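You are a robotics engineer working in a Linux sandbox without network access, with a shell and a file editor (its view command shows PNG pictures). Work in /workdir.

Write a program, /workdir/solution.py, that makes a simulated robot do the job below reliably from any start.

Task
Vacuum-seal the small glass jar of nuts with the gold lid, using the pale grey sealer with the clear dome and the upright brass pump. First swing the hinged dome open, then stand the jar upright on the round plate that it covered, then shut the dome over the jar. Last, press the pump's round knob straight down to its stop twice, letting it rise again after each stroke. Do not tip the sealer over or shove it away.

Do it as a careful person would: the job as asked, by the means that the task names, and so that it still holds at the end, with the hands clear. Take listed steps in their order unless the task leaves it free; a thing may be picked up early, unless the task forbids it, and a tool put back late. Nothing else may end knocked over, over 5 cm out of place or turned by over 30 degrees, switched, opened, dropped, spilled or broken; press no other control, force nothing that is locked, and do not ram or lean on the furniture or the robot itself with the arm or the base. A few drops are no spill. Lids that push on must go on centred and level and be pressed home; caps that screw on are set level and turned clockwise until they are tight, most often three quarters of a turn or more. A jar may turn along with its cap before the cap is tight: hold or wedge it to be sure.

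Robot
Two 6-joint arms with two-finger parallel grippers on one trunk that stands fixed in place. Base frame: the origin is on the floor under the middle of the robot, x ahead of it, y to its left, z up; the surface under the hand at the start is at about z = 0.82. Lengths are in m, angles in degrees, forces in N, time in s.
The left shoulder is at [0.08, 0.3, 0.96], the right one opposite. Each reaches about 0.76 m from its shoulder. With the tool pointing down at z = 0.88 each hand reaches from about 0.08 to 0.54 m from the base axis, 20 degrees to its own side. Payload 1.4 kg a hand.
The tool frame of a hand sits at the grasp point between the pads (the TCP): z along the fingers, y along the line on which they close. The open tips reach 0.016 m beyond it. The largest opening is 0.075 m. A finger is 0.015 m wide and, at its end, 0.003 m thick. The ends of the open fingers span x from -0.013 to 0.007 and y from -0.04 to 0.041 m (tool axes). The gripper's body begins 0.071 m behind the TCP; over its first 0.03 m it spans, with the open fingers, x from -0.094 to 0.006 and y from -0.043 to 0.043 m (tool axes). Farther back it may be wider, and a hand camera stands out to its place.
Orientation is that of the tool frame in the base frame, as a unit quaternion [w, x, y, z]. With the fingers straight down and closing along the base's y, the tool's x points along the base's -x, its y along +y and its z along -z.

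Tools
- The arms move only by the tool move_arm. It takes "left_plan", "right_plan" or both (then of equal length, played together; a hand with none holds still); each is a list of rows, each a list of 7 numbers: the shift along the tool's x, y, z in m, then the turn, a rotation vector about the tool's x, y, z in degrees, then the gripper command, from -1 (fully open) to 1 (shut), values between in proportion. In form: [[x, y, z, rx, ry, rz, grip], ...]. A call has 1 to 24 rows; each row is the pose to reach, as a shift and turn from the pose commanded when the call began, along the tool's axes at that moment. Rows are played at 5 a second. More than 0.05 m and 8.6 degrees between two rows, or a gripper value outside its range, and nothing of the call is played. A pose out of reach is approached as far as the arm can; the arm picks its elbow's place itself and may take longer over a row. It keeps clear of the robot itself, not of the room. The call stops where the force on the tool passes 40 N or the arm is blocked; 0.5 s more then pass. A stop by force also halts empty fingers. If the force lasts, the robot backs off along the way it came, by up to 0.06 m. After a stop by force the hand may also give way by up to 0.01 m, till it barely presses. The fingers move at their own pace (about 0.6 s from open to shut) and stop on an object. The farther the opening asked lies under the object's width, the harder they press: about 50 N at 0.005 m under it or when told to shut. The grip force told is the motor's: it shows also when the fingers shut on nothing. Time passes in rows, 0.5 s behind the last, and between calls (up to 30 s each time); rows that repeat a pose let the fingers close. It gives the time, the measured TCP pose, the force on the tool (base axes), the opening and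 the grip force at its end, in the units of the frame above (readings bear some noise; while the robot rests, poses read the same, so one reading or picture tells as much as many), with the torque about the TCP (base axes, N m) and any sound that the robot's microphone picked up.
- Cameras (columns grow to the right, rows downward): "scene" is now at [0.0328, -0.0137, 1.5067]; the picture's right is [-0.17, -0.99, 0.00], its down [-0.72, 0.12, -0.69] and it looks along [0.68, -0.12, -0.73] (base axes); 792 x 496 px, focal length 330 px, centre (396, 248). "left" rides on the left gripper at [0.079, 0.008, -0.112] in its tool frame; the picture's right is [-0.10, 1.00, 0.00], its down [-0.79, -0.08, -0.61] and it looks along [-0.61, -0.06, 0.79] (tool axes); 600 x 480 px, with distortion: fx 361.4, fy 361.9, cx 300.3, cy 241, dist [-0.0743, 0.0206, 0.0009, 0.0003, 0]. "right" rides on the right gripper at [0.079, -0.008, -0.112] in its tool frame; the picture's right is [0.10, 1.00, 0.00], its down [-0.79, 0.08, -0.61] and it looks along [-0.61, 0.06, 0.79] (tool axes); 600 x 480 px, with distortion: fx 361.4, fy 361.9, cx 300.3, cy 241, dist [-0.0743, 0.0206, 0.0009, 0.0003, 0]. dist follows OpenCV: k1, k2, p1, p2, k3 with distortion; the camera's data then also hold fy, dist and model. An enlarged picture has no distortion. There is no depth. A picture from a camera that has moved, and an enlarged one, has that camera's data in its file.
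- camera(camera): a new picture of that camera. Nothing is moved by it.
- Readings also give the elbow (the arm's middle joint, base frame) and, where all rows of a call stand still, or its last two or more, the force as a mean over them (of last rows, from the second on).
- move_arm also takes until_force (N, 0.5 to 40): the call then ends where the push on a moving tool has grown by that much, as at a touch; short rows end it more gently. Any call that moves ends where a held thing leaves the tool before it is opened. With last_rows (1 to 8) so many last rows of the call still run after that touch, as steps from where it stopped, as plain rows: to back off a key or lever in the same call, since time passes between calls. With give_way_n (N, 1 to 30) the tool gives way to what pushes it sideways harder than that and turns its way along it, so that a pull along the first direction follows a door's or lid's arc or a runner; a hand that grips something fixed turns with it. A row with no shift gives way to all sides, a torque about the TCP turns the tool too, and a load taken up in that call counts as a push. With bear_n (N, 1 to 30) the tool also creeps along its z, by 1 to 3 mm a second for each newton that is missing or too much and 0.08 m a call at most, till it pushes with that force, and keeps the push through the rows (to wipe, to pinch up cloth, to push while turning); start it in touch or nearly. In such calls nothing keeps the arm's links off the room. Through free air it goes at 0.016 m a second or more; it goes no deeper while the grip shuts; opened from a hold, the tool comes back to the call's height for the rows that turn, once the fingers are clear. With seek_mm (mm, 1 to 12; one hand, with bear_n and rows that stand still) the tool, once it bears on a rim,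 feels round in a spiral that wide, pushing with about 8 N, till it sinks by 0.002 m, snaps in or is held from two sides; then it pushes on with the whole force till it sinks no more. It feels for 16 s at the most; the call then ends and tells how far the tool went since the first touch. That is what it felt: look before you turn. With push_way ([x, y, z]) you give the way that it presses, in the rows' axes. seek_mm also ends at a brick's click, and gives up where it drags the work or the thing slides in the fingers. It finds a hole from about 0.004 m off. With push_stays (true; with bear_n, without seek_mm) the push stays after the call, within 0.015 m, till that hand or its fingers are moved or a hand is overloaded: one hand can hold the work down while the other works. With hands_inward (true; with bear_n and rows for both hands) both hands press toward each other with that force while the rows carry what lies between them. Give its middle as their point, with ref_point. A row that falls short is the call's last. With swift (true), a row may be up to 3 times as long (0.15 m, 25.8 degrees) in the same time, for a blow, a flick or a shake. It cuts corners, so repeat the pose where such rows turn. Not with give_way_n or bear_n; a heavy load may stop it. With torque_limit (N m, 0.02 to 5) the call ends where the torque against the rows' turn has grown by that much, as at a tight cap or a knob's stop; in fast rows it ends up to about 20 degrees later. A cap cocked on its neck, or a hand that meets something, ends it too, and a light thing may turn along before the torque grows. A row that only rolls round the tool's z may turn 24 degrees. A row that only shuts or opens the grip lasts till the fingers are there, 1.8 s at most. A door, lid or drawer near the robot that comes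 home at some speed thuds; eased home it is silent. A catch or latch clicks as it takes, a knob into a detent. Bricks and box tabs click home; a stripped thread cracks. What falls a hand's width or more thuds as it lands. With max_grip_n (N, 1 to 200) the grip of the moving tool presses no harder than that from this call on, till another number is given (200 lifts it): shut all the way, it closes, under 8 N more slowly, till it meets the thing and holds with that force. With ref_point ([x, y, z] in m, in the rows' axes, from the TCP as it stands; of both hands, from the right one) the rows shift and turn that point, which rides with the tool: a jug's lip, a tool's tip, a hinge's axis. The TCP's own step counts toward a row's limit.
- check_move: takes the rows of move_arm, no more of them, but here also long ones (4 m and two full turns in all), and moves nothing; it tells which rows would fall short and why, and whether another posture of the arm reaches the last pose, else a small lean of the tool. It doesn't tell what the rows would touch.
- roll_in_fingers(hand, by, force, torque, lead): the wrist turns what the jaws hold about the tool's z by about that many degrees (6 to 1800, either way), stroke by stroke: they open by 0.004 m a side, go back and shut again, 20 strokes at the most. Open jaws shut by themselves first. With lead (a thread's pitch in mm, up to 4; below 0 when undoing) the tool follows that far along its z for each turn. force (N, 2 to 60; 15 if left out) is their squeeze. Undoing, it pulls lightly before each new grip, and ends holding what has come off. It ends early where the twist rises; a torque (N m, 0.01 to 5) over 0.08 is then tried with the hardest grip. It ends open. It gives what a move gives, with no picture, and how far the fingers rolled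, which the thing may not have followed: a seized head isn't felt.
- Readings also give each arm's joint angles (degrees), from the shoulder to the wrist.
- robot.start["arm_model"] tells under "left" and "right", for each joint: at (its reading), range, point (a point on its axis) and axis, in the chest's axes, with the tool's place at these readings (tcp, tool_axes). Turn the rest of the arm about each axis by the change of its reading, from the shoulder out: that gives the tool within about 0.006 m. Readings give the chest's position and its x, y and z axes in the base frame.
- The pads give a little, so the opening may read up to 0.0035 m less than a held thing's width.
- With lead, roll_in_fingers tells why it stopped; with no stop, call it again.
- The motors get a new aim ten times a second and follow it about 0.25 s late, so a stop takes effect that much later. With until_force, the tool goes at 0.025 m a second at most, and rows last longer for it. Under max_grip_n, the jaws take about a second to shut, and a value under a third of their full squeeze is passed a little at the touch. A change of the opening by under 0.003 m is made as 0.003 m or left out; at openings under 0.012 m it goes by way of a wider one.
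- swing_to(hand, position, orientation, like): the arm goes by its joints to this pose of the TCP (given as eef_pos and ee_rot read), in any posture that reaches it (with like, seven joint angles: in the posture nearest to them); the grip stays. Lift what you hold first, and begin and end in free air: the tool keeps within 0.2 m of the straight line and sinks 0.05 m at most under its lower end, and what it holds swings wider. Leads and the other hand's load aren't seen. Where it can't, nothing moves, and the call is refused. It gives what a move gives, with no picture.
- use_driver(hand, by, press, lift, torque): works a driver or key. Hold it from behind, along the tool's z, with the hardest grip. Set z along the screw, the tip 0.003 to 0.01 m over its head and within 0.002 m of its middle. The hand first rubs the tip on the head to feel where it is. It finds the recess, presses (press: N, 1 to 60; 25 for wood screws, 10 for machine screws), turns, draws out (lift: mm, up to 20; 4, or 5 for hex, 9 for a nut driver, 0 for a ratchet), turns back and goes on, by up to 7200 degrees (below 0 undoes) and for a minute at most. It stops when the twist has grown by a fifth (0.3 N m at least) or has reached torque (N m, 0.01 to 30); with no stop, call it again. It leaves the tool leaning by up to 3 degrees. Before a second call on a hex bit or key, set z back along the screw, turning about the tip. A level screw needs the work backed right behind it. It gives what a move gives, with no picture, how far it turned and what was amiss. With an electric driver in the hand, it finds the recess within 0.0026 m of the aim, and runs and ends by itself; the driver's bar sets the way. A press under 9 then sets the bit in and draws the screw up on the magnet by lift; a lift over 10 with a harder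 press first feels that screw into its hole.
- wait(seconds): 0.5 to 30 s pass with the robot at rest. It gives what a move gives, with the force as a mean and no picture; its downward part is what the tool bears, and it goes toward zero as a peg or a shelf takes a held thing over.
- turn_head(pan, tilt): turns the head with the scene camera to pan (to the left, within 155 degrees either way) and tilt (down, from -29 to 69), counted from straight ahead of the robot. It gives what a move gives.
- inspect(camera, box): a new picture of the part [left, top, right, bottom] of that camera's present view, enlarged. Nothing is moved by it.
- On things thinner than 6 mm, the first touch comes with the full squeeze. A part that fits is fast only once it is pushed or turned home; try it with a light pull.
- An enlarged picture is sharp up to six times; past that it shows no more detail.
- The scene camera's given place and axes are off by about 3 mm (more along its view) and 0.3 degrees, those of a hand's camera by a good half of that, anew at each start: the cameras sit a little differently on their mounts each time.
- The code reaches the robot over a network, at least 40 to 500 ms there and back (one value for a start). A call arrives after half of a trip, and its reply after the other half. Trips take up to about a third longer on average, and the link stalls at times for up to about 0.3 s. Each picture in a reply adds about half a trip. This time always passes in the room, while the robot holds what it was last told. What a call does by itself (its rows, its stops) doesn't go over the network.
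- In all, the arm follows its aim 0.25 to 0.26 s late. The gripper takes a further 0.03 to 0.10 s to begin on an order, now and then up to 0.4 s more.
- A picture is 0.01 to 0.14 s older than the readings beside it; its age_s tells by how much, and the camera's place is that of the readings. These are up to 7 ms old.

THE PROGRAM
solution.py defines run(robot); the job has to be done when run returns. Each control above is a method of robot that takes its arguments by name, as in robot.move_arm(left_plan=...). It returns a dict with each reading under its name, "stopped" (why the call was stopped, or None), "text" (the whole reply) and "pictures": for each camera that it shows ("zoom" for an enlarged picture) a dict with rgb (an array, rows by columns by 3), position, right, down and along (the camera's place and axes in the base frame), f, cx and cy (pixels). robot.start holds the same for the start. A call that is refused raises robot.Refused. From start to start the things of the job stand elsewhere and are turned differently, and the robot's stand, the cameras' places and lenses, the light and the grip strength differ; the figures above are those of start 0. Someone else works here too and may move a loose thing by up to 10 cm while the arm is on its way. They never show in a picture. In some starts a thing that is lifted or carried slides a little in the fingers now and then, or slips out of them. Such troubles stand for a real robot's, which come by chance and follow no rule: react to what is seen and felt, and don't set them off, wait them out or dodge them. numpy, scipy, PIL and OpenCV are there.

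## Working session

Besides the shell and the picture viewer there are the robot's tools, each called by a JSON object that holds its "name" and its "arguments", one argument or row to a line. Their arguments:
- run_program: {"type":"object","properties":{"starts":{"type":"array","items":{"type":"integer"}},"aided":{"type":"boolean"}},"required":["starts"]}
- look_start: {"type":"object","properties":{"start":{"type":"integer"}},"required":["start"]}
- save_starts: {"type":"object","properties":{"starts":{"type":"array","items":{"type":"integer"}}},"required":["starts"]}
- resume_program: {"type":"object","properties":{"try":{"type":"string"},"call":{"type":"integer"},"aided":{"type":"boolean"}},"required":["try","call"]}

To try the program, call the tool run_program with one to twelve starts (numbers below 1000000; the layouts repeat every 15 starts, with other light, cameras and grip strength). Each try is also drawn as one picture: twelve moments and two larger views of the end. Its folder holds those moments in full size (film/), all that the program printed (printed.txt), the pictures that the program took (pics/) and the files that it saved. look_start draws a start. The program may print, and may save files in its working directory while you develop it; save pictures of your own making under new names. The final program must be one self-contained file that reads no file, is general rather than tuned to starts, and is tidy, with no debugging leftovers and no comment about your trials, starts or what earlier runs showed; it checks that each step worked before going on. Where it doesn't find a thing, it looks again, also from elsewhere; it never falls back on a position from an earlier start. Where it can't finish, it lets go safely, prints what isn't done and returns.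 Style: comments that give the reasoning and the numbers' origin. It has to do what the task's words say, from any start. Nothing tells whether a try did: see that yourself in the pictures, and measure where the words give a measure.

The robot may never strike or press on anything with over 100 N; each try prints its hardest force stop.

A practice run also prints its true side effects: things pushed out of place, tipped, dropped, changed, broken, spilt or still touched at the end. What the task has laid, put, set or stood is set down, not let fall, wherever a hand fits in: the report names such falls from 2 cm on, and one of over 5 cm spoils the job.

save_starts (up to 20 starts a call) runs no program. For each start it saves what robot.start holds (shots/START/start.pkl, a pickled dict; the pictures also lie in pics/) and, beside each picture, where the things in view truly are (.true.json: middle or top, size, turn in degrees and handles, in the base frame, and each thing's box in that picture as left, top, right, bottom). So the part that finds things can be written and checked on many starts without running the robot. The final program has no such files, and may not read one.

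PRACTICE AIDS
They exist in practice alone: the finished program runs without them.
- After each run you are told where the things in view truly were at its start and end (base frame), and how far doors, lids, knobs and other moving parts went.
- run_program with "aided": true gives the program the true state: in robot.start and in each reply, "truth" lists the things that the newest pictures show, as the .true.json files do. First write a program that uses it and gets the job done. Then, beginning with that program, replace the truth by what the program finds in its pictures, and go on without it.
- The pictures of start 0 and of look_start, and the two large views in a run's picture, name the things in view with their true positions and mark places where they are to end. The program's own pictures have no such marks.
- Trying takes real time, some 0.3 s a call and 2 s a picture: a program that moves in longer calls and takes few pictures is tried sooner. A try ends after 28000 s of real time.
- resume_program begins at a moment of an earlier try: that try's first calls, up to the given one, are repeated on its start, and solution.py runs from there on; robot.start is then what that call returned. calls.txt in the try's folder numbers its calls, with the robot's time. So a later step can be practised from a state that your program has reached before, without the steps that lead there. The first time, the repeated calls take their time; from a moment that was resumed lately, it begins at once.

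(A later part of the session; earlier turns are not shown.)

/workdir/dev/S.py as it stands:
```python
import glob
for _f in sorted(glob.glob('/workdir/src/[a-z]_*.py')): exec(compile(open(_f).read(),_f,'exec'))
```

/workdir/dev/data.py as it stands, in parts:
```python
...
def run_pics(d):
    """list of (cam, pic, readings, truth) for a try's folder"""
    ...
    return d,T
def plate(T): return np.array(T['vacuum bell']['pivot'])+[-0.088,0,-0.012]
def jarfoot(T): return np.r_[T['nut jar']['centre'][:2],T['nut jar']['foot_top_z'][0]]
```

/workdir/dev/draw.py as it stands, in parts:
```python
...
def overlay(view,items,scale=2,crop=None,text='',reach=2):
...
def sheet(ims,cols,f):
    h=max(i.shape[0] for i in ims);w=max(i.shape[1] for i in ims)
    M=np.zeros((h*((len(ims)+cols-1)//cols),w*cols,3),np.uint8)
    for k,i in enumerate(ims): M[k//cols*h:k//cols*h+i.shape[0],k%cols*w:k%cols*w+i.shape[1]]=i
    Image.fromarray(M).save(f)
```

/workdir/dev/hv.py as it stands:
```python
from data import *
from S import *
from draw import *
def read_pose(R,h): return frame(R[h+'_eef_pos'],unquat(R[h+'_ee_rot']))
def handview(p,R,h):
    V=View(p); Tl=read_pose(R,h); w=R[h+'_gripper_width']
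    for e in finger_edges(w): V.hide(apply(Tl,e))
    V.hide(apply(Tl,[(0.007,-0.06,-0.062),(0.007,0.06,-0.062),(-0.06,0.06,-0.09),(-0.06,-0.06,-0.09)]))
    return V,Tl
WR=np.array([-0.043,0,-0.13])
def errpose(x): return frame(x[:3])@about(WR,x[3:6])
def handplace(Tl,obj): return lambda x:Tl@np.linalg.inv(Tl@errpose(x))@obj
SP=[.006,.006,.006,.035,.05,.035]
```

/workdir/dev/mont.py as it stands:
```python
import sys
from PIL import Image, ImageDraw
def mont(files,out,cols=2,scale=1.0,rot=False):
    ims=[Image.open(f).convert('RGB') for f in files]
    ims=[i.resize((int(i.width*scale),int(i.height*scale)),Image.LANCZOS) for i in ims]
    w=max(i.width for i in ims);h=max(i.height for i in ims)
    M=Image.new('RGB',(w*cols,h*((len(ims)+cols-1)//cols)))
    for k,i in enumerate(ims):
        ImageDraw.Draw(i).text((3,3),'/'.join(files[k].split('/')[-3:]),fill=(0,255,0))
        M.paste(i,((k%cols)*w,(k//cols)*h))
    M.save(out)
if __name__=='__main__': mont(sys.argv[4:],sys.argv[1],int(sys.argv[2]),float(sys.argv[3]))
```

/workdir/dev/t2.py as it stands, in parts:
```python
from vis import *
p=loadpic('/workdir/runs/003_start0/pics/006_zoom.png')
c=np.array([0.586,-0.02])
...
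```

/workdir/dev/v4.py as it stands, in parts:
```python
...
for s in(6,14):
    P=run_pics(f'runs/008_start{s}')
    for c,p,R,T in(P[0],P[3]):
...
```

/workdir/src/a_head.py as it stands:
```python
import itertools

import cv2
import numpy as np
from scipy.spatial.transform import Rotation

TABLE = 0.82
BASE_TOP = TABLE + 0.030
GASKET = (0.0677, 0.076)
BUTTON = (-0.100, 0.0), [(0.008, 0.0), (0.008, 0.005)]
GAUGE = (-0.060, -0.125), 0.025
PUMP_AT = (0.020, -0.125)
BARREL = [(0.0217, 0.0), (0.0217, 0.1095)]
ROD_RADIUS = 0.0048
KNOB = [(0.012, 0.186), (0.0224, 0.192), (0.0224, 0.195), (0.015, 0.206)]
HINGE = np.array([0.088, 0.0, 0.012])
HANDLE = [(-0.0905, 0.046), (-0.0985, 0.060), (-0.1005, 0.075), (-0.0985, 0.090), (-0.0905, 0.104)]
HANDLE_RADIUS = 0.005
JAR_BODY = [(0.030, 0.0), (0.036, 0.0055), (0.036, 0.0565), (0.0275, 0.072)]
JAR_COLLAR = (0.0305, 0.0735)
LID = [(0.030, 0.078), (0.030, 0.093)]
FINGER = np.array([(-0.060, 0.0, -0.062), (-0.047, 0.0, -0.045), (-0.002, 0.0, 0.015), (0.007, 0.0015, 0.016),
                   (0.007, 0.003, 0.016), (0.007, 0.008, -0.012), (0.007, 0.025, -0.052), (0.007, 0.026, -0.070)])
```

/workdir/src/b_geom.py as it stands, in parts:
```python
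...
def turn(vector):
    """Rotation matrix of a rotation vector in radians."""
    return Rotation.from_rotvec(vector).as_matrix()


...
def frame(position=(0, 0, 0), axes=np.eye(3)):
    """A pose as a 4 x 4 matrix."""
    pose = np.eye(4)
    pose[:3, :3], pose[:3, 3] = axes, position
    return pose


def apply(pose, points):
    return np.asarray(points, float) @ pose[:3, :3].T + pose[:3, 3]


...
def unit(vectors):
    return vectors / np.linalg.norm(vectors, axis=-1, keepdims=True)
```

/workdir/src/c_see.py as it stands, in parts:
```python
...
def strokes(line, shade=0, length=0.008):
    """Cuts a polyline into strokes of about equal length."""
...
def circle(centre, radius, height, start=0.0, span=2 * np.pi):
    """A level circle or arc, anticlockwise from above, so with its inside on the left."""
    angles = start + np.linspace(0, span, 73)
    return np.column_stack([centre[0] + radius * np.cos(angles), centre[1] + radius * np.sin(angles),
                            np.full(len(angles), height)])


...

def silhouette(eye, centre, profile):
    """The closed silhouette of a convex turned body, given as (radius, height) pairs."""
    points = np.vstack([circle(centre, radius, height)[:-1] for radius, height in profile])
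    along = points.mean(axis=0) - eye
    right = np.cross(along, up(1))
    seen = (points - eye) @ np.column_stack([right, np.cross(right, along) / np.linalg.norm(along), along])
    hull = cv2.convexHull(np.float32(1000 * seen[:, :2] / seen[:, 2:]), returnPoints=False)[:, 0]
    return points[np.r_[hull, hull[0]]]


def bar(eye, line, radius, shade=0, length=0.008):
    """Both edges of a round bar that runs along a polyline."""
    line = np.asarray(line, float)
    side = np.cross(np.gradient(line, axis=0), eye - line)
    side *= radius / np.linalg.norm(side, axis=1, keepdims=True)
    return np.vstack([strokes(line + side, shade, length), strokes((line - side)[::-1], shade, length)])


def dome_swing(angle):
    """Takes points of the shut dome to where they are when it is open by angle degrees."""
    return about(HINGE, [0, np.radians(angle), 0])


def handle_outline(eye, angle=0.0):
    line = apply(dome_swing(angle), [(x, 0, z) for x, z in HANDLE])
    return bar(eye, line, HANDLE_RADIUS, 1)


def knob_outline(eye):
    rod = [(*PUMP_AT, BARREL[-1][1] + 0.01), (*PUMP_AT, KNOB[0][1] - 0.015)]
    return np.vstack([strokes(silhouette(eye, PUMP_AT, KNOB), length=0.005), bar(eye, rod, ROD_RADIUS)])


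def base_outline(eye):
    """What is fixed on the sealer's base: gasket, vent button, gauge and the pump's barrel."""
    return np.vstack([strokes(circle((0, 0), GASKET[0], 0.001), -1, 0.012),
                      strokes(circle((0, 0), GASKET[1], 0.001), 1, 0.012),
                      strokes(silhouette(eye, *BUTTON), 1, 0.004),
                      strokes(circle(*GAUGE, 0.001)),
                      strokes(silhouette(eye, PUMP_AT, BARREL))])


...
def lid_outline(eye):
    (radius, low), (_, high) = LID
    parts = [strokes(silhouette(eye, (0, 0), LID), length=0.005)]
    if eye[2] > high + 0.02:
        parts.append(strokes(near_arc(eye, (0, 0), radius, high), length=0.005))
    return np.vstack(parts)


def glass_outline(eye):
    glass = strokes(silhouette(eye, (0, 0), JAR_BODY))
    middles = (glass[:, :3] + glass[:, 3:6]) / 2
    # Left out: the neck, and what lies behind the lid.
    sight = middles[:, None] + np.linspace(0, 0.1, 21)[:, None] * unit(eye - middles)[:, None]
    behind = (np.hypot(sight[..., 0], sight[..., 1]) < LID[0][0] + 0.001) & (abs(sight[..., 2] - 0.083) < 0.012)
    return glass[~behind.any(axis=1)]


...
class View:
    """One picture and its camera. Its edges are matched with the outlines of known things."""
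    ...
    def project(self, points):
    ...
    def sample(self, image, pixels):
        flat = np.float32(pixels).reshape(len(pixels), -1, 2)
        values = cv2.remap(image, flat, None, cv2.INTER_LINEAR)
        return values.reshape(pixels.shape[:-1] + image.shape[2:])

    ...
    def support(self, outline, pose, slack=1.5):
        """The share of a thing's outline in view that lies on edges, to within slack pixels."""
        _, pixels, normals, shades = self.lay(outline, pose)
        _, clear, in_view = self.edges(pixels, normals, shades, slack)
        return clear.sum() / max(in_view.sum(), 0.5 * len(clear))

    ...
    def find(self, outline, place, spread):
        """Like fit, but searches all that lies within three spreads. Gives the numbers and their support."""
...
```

View /workdir/tmp/m1.png

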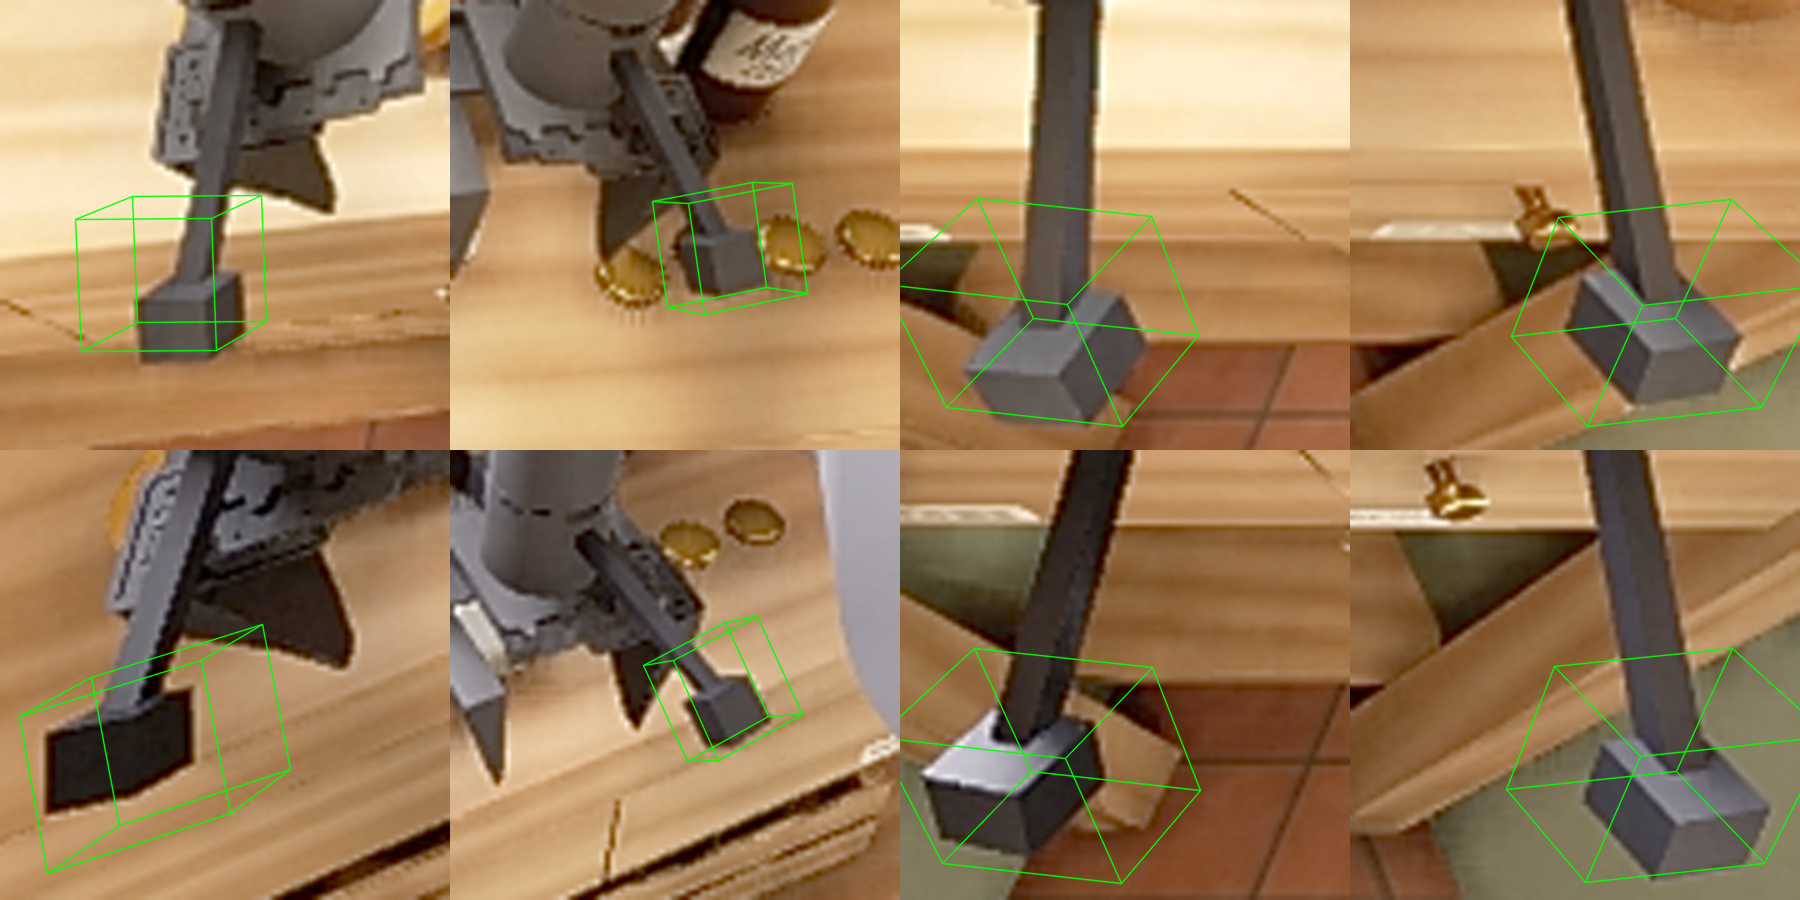

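```bash
cd /workdir; for r in 004 005; do ls runs/${r}_start0/pics | grep png | tr '\n' ' '; echo; done; python3 - <<'E'
import sys; sys.path.insert(0,'dev')
from data import *
for r in('003','004','005'):
    try:
        for c,p,R,T in run_pics(f'runs/{r}_start0'): print(r,p['file'][-13:],c,T['vacuum bell']['now'],end=' | ')
    except Exception as e: print('ERR',r,repr(e))
    print()
E
```

```text
000_left.png 000_right.png 000_scene.png 005_scene.png 007_right.png 009_right.png 013_right.png 015_right.png 017_right.png 020_right.png 024_right.png 028_right.png 030_right.png 033_right.png 035_right.png 038_right.png 039_scene.png 040_zoom.png 044_right.png 046_right.png 048_right.png 051_scene.png 052_zoom.png 
053_zoom.png 054_scene.png 056_left.png 058_left.png 061_left.png 063_left.png 066_left.png 067_scene.png 068_zoom.png 070_left.png 073_left.png 075_left.png 077_left.png 080_left.png 083_left.png 086_scene.png 087_zoom.png 089_right.png 095_right.png 097_right.png 100_right.png 102_right.png 104_right.png 107_right.png 113_right.png 115_right.png 116_scene.png 117_zoom.png 119_right.png 121_right.png 123_right.png 126_right.png 128_right.png 130_right.png 133_right.png 135_right.png 138_right.png 140_right.png 141_scene.png 142_zoom.png 144_right.png 146_scene.png 147_zoom.png 
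003 000_scene.png scene -0.0 | 003 000_right.png right -0.0 | 003 /000_left.png left -0.0 | 003 005_scene.png scene -0.0 | 003 /006_zoom.png scene -0.0 | 003 /010_left.png left -0.0 | 003 /011_zoom.png left -0.0 | 003 /013_left.png left -0.0 | 003 017_right.png right -0.0 | 003 019_right.png right -0.0 | 003 022_right.png right -0.0 | 003 023_scene.png scene -0.0 | 003 /024_zoom.png scene -0.0 | 
004 000_scene.png scene -0.0 | 004 000_right.png right -0.0 | 004 /000_left.png left -0.0 | 004 005_scene.png scene -0.0 | 004 007_right.png right -0.0 | 004 009_right.png right -0.0 | 004 013_right.png right -0.0 | 004 015_right.png right 2.0 | 004 017_right.png right 9.5 | 004 020_right.png right 22.2 | 004 024_right.png right 22.2 | 004 028_right.png right 34.9 | 004 030_right.png right 50.6 | 004 033_right.png right 60.9 | 004 035_right.png right 72.1 | 004 038_right.png right 80.2 | 004 039_scene.png scene 80.2 | 004 /040_zoom.png scene 80.2 | 004 044_right.png right 80.3 | 004 046_right.png right 80.3 | 004 048_right.png right 80.3 | 004 051_scene.png scene 80.3 | 004 /052_zoom.png scene 80.3 | 
ERR 005 FileNotFoundError(2, 'No such file or directory')
```

```bash
cd /workdir; python3 dev/mont.py tmp/m1.png 3 0.9 runs/004_start0/pics/{020_right,024_right,030_right,038_right,044_right,046_right,048_right,052_zoom}.png runs/005_start0/pics/{089_right,095_right,097_right,117_zoom}.png
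```

```text
(no output)
```

View /workdir/tmp/m1.png

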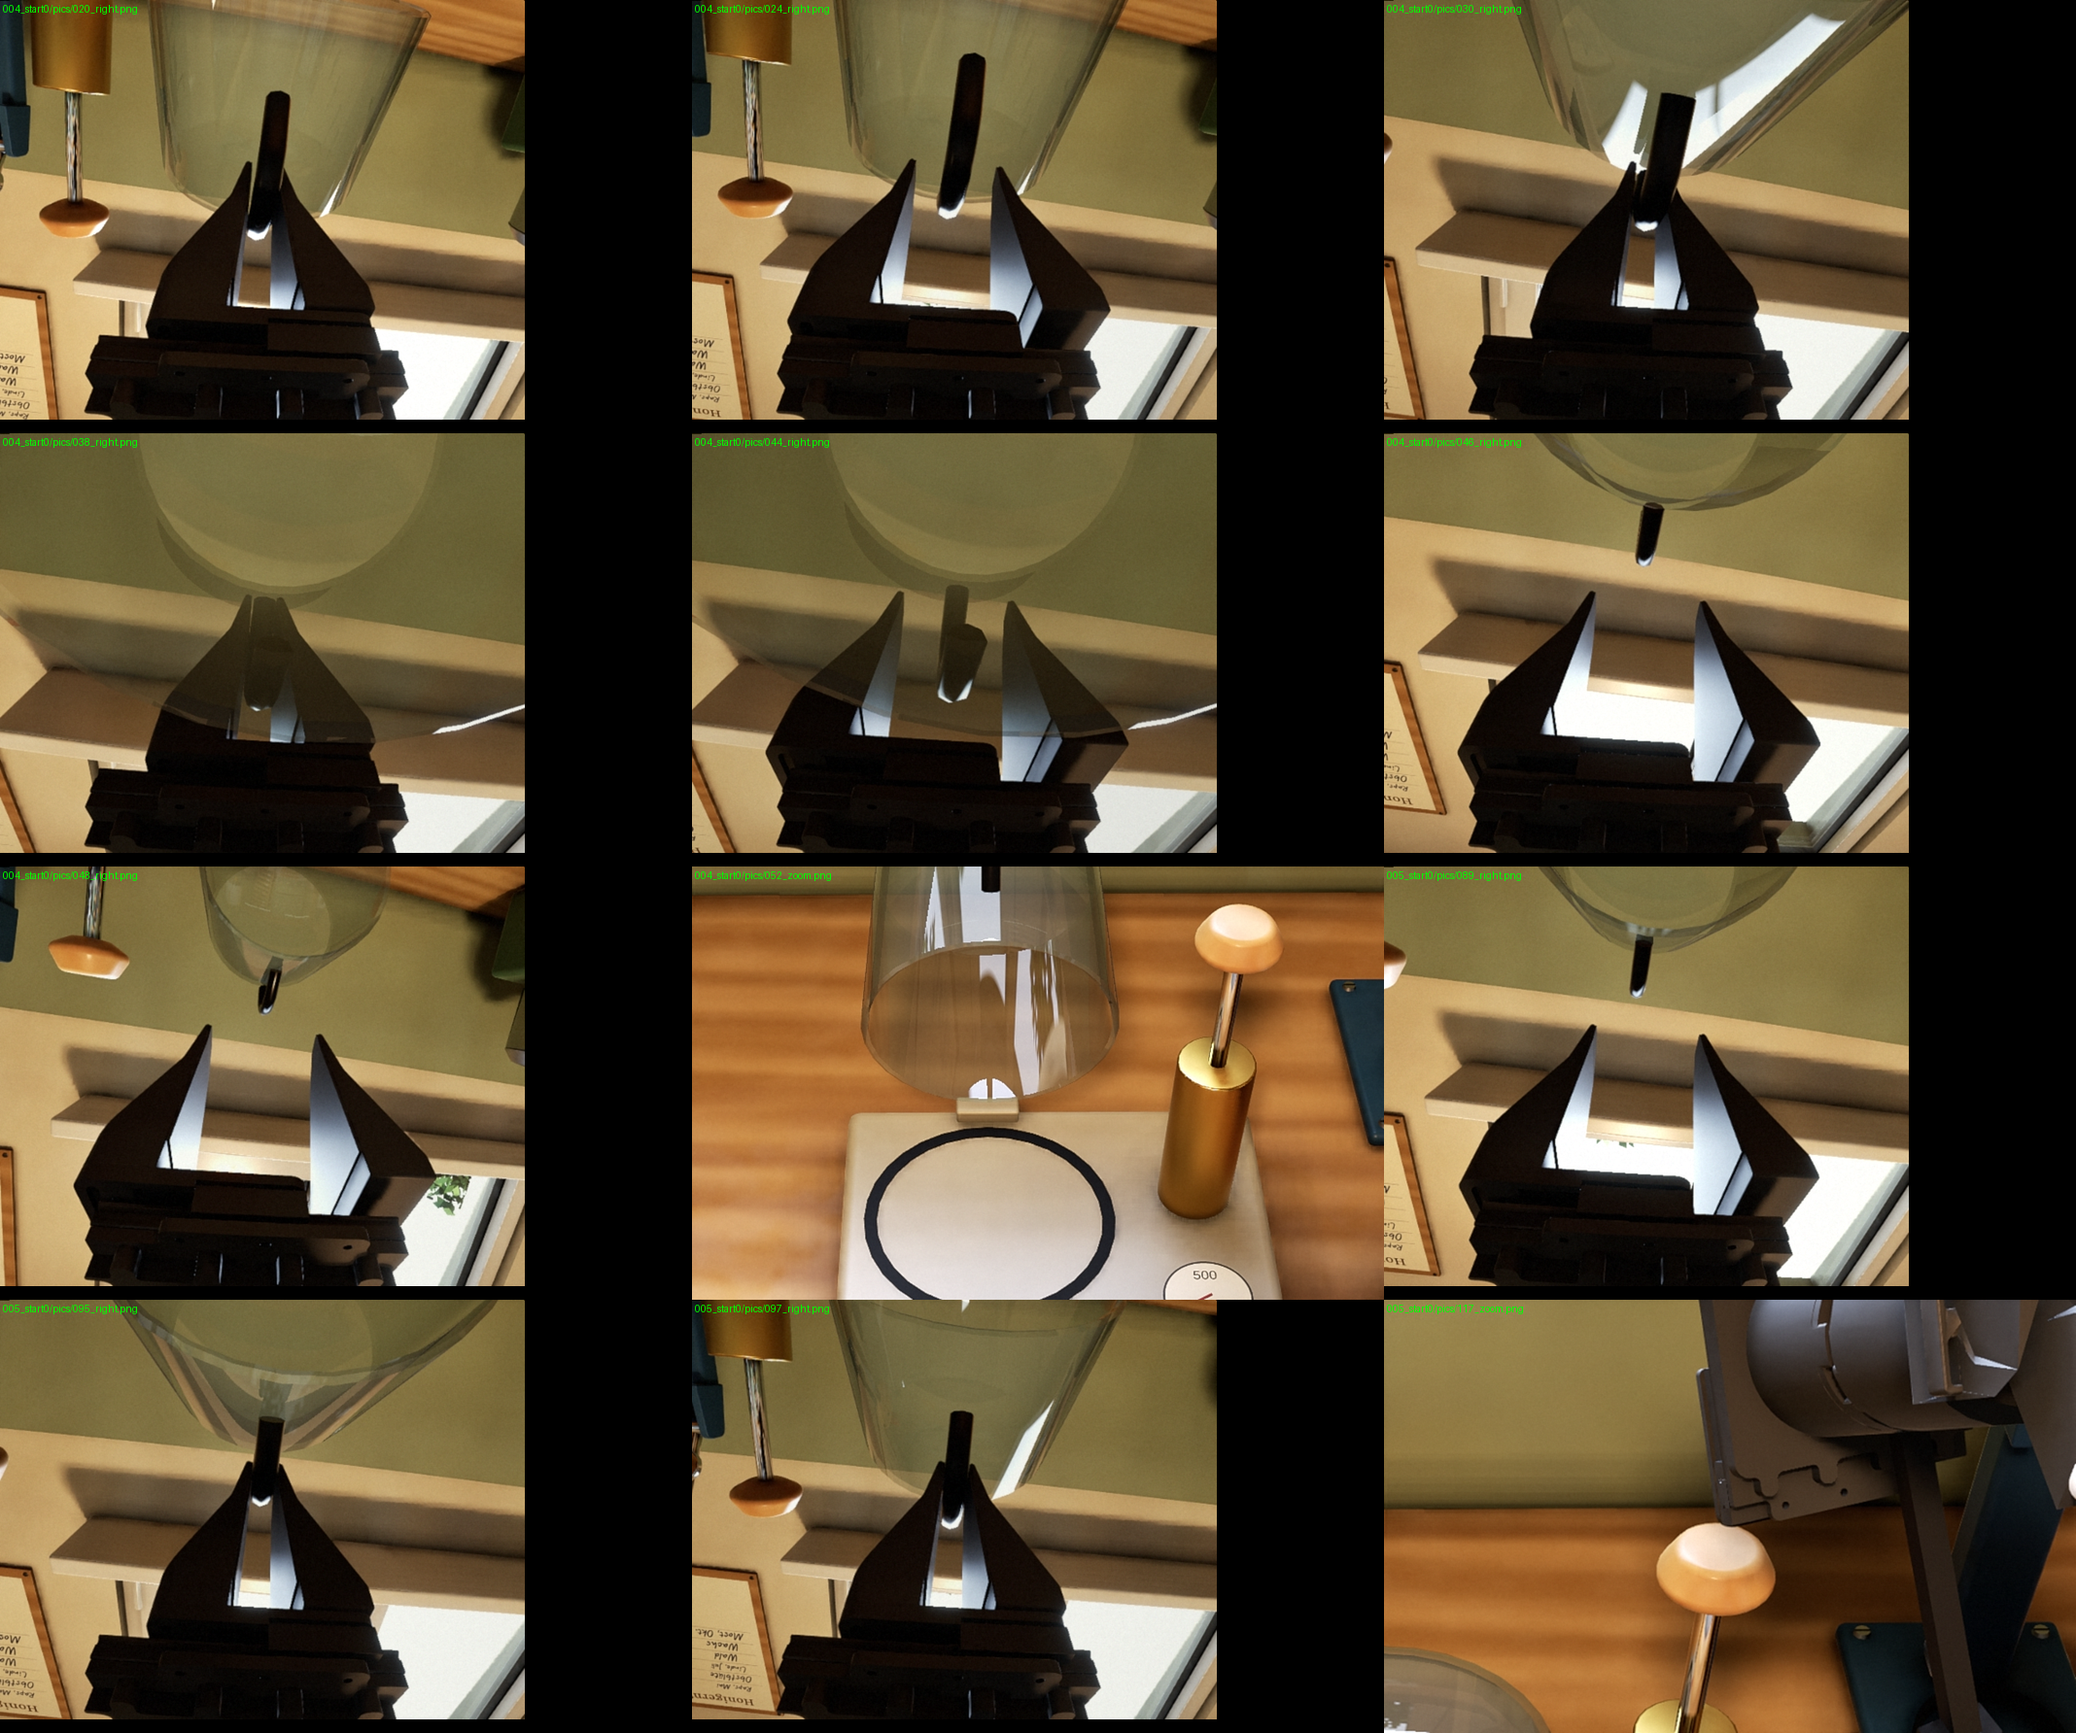

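```bash
cd /workdir; python3 - <<'E'
s=open('src/c_see.py').read()
i=s.index('def silhouette'); j=s.index('def bar(')
s=s[:i]+'''def turned(centre, profile):
    """Points on an upright turned body, given by (radius, height) pairs."""
    return np.vstack([circle(centre, radius, height)[:-1] for radius, height in profile])


def silhouette(eye, points):
    """The closed line round a convex body as the eye sees it, with the body on its left."""
    along = unit(points.mean(axis=0) - eye)
    right = unit(np.cross(along, up(1)))
    seen = (points - eye) @ np.column_stack([right, np.cross(right, along), along])
    hull = cv2.convexHull(np.float32(1000 * seen[:, :2] / seen[:, 2:]), returnPoints=False)[:, 0]
    return points[np.r_[hull, hull[0]]]


'''+s[j:]
s=s.replace('silhouette(eye, PUMP_AT, KNOB)','silhouette(eye, turned(PUMP_AT, KNOB))').replace('silhouette(eye, *BUTTON)','silhouette(eye, turned(*BUTTON))').replace('silhouette(eye, PUMP_AT, BARREL)','silhouette(eye, turned(PUMP_AT, BARREL))').replace('silhouette(eye, (0, 0), LID)','silhouette(eye, turned((0, 0), LID))').replace('silhouette(eye, (0, 0), JAR_BODY)','silhouette(eye, turned((0, 0), JAR_BODY))')
s=s.replace('def knob_outline','''def dome_outline(eye, angle):
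    return strokes(silhouette(eye, apply(dome_swing(angle), turned((0, 0), DOME))), length=0.012)


def knob_outline''')
open('src/c_see.py','w').write(s)
s=open('src/a_head.py').read()
s=s.replace('HANDLE_RADIUS =','DOME = [(0.0745, 0.002), (0.0745, 0.115), (0.062, 0.132), (0.035, 0.150)]\nHANDLE_RADIUS =')
open('src/a_head.py','w').write(s)
E
cat > dev/v5.py <<'E'
import sys; sys.path.insert(0,'dev')
from hv import *
import S
ims=[]
P=run_pics('runs/003_start0')
for c,p,R,T in P:
    if not any(k in p['file'] for k in('010_left','013_left')): continue
    V,Tl=handview(p,R,c); obj=frame(plate(T)); pl=handplace(Tl,obj)
    x,sup=V.find(sealer_outline,pl,SP); print(p['file'],sup,x)
    # rectify on the plane y=0 of the sealer
    X,Z=np.meshgrid(np.arange(-0.12,0.11,0.00025),np.arange(0.17,-0.01,-0.00025))
    img=(V.sample(V.rgb,V.project(apply(pl(x),np.stack([X,0*X,Z],-1))))**0.7*255).astype(np.uint8)
    for g in np.arange(-0.12,0.11,0.01): cv2.line(img,(int((g+0.12)*4000),0),(int((g+0.12)*4000),8),(0,255,0)); cv2.putText(img,f'{g*100:.0f}',(int((g+0.12)*4000)-8,22),0,0.4,(0,255,0))
    for g in np.arange(0,0.17,0.01): cv2.line(img,(0,int((0.17-g)*4000)),(8,int((0.17-g)*4000)),(0,255,0)); cv2.putText(img,f'{g*100:.0f}',(10,int((0.17-g)*4000)+4),0,0.4,(0,255,0))
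    for a,b in S.HANDLE: cv2.circle(img,(int((a+0.12)*4000),int((0.17-b)*4000)),20,(255,0,255))
    ims.append(img); ims.append(overlay(V,[(sealer_outline,pl(x)),(lambda e:dome_outline(e,0),pl(x))],3,(920,720)))
sheet(ims,2,'tmp/m1.png')
E
python3 dev/v5.py
```

```text
runs/003_start0/pics/010_left.png 0.6446234 [0.0016 0.     0.0036 0.0022 0.     0.0173]
runs/003_start0/pics/013_left.png 0.6981867 [ 0.0002 -0.0007  0.0042  0.0005  0.0001  0.0157]
```

View /workdir/tmp/m1.png

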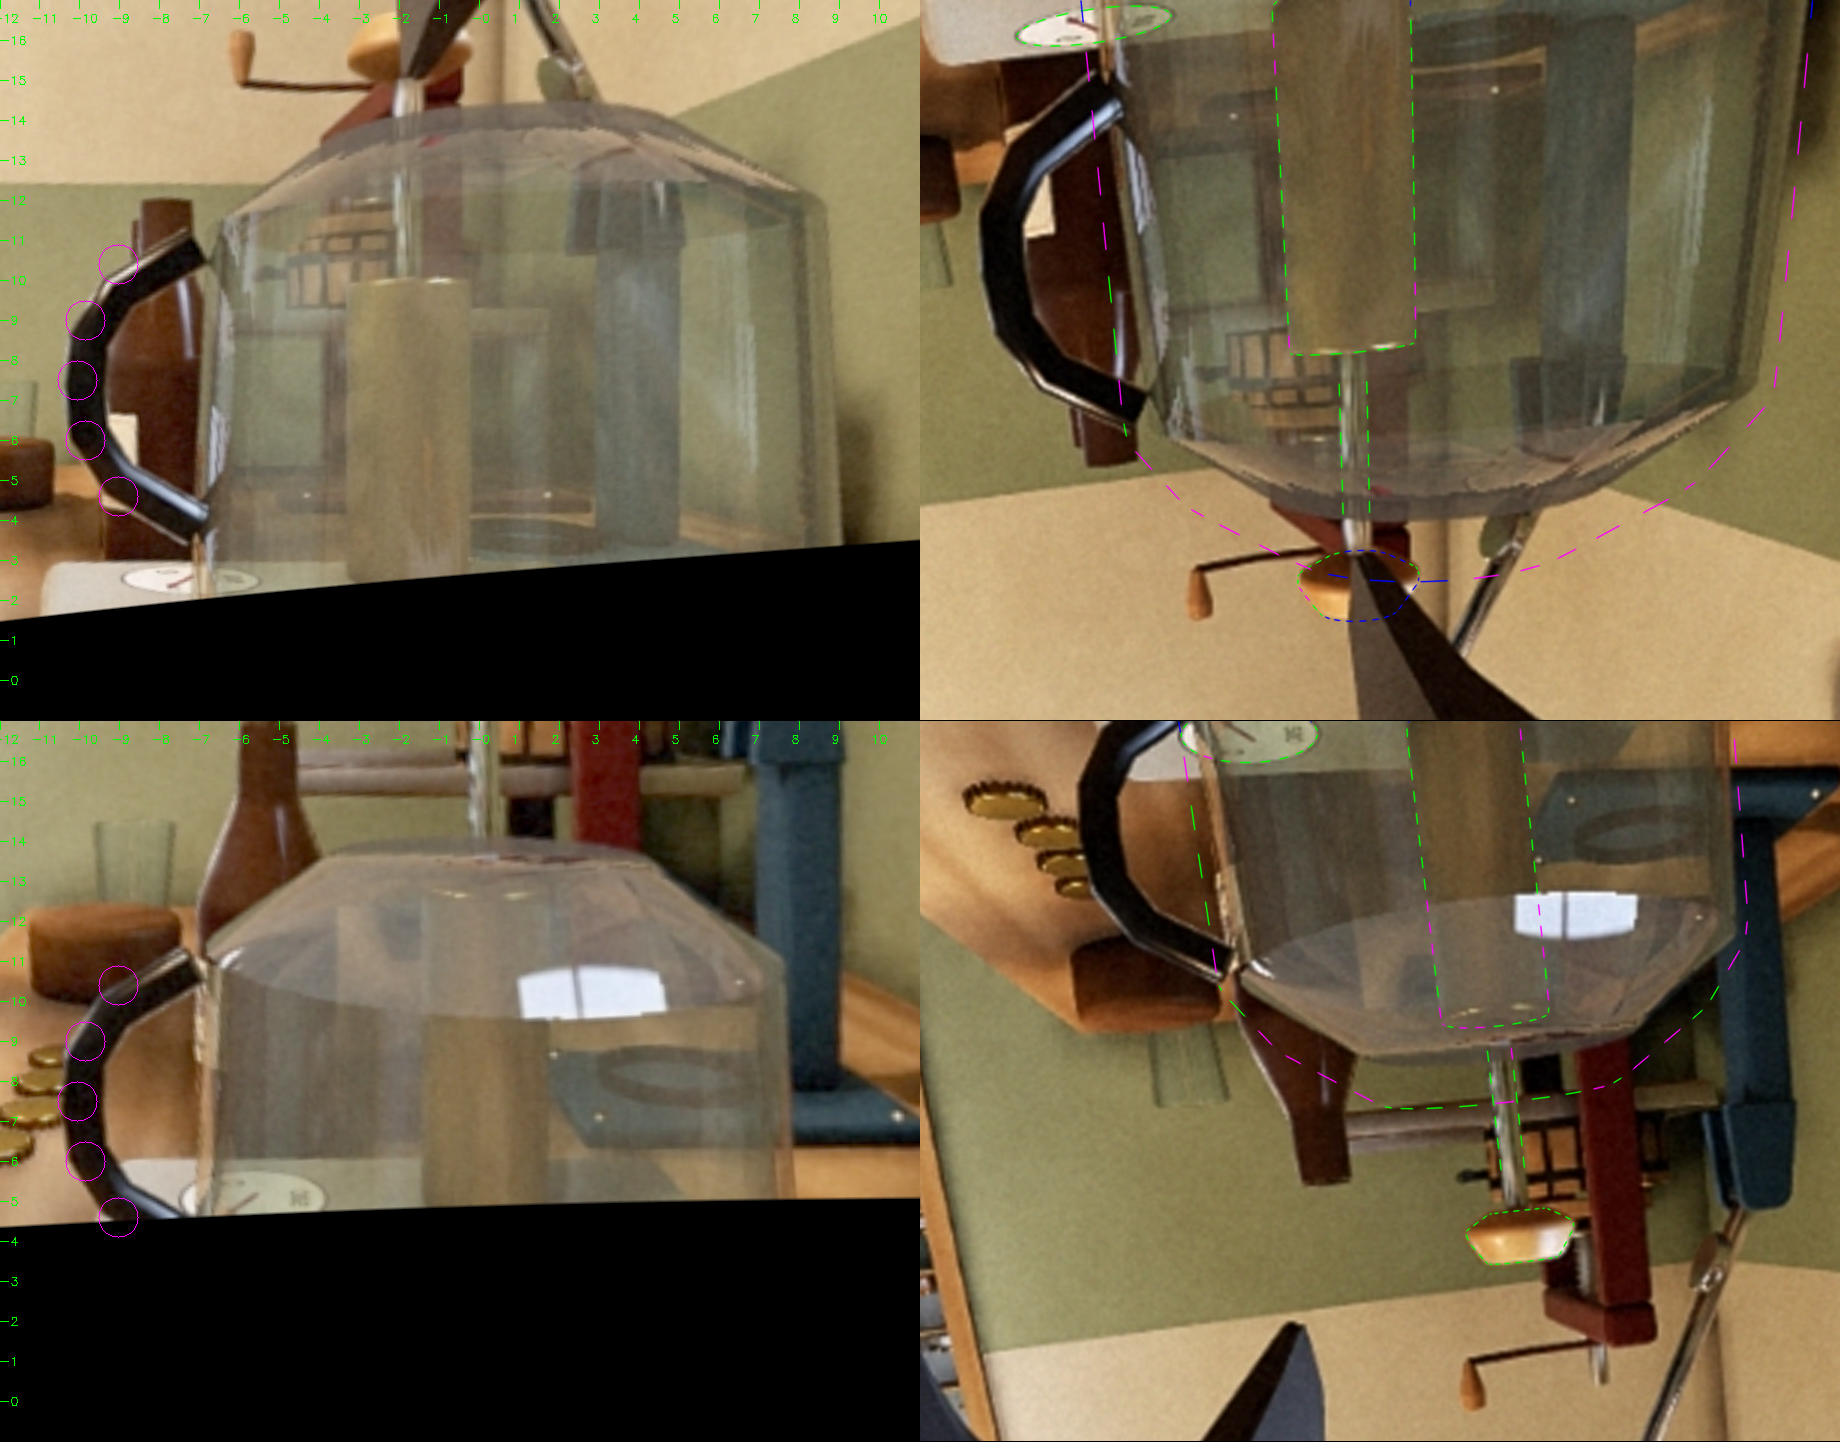

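```bash
cd /workdir; python3 - <<'E'
import re
s=open('src/a_head.py').read()
s=re.sub(r'^HANDLE = .*$','HANDLE = [(-0.072, 0.040), (-0.090, 0.050), (-0.100, 0.066), (-0.100, 0.084), (-0.090, 0.100), (-0.072, 0.110)]',s,flags=re.M)
s=re.sub(r'^DOME = .*$','DOME = [(0.072, 0.002), (0.072, 0.112), (0.040, 0.138)]',s,flags=re.M)
open('src/a_head.py','w').write(s)
s=open('src/c_see.py').read()
i=s.index('def handle_outline'); j=s.index('def knob_outline')
s=s[:i]+'''def handle_outline(eye, angle):
    line = np.array([(x, 0, z) for x, z in HANDLE])
    outward = unit(np.cross([0, 1, 0], np.gradient(line, axis=0)))
    skin = np.vstack([line + HANDLE_RADIUS * (np.cos(a) * outward + [0, np.sin(a), 0]) for a in np.arange(12) * np.pi / 6])
    return strokes(silhouette(eye, apply(dome_swing(angle), skin)), 1, 0.005)


def dome_outline(eye, angle):
    """The dome's glass and its handle."""
    swing = dome_swing(angle)
    return np.vstack([strokes(silhouette(eye, apply(swing, turned((0, 0), DOME))), length=0.012),
                      strokes(apply(swing, circle((0, 0), *DOME[0])), length=0.012), handle_outline(eye, angle)])


'''+s[j:]
open('src/c_see.py','w').write(s)
E
cat > dev/v6.py <<'E'
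import sys; sys.path.insert(0,'dev')
from hv import *
import S
L=[run_pics(f'runs/008_start{s}')[4] for s in(1,3,4,6,11,14)]+[x for x in run_pics('runs/004_start0') if 'zoom' in x[1]['file']][1:]
fits=[]
for c,p,R,T in L:
    V=View(p); pl=plate(T); place=lambda x:frame(pl+x[:3],turn([0,0,x[3]]))
    x,sup=V.find(sealer_outline,place,[.006,.006,.002,.02]); fits.append((V,place(x),T['vacuum bell']['now'])); print(x,sup)
P=np.array([72,2,112,40,138.])
def sc(P):
    S.DOME=[(P[0]/1e3,P[1]/1e3),(P[0]/1e3,P[2]/1e3),(P[3]/1e3,P[4]/1e3)]
    return np.mean([V.support(lambda e:dome_outline(e,a),po,1.5) for V,po,a in fits])
for it in range(3):
    for i in range(5):
        c=[P+np.eye(5)[i]*d for d in(0,-3,-2,-1,-.5,.5,1,2,3)]; P=max(c,key=sc)
    print(P,sc(P))
ims=[]
for V,po,a in fits:
    A=np.arange(-4,92,0.5); s=np.array([V.support(lambda e:dome_outline(e,t),po,2) for t in A]); k=s.argmax()
    print(a,'->',A[k],s[k].round(2),'next best',s[abs(A-A[k])>3].max().round(2),A[np.where(abs(A-A[k])>3,s,0).argmax()])
    ims.append(overlay(V,[(lambda e:dome_outline(e,A[k]),po)],2,(620,760)))
sheet([ims[0],ims[3],ims[-1]],3,'tmp/m1.png')
E
python3 dev/v6.py
```

```text
[0.0051 0.0025 0.0041 0.0069] 0.9481967984117227
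[-0.0072  0.0023  0.0051  0.001 ] 0.920353590840041
[ 0.0012 -0.0021  0.0015  0.0039] 0.92829124373619
[-0.0027  0.0049 -0.0011 -0.0003] 0.9172118215849905
[-0.003   0.004  -0.0042  0.0057] 0.9235300391611426
[-0.0071  0.0023 -0.0017  0.0031] 0.9363336708339943
[ 0.0002  0.0008 -0.0041  0.0041] 0.9157131363011006
[ 71.5   2.  113.   39.  138. ] 0.7490898513674875
[ 71.5   2.  113.   39.  138. ] 0.7490898513674875
[ 71.5   2.  113.   39.  138. ] 0.7490898513674875
-0.0 -> 0.0 0.84 next best 0.68 -3.5
-0.0 -> 0.0 0.81 next best 0.65 -3.5
-0.0 -> -0.5 0.82 next best 0.67 -4.0
-0.0 -> -0.5 0.79 next best 0.63 -4.0
-0.0 -> 0.0 0.88 next best 0.77 -3.5
-0.0 -> 0.0 0.79 next best 0.67 -3.5
80.3 -> 80.5 0.66 next best 0.53 77.0
```

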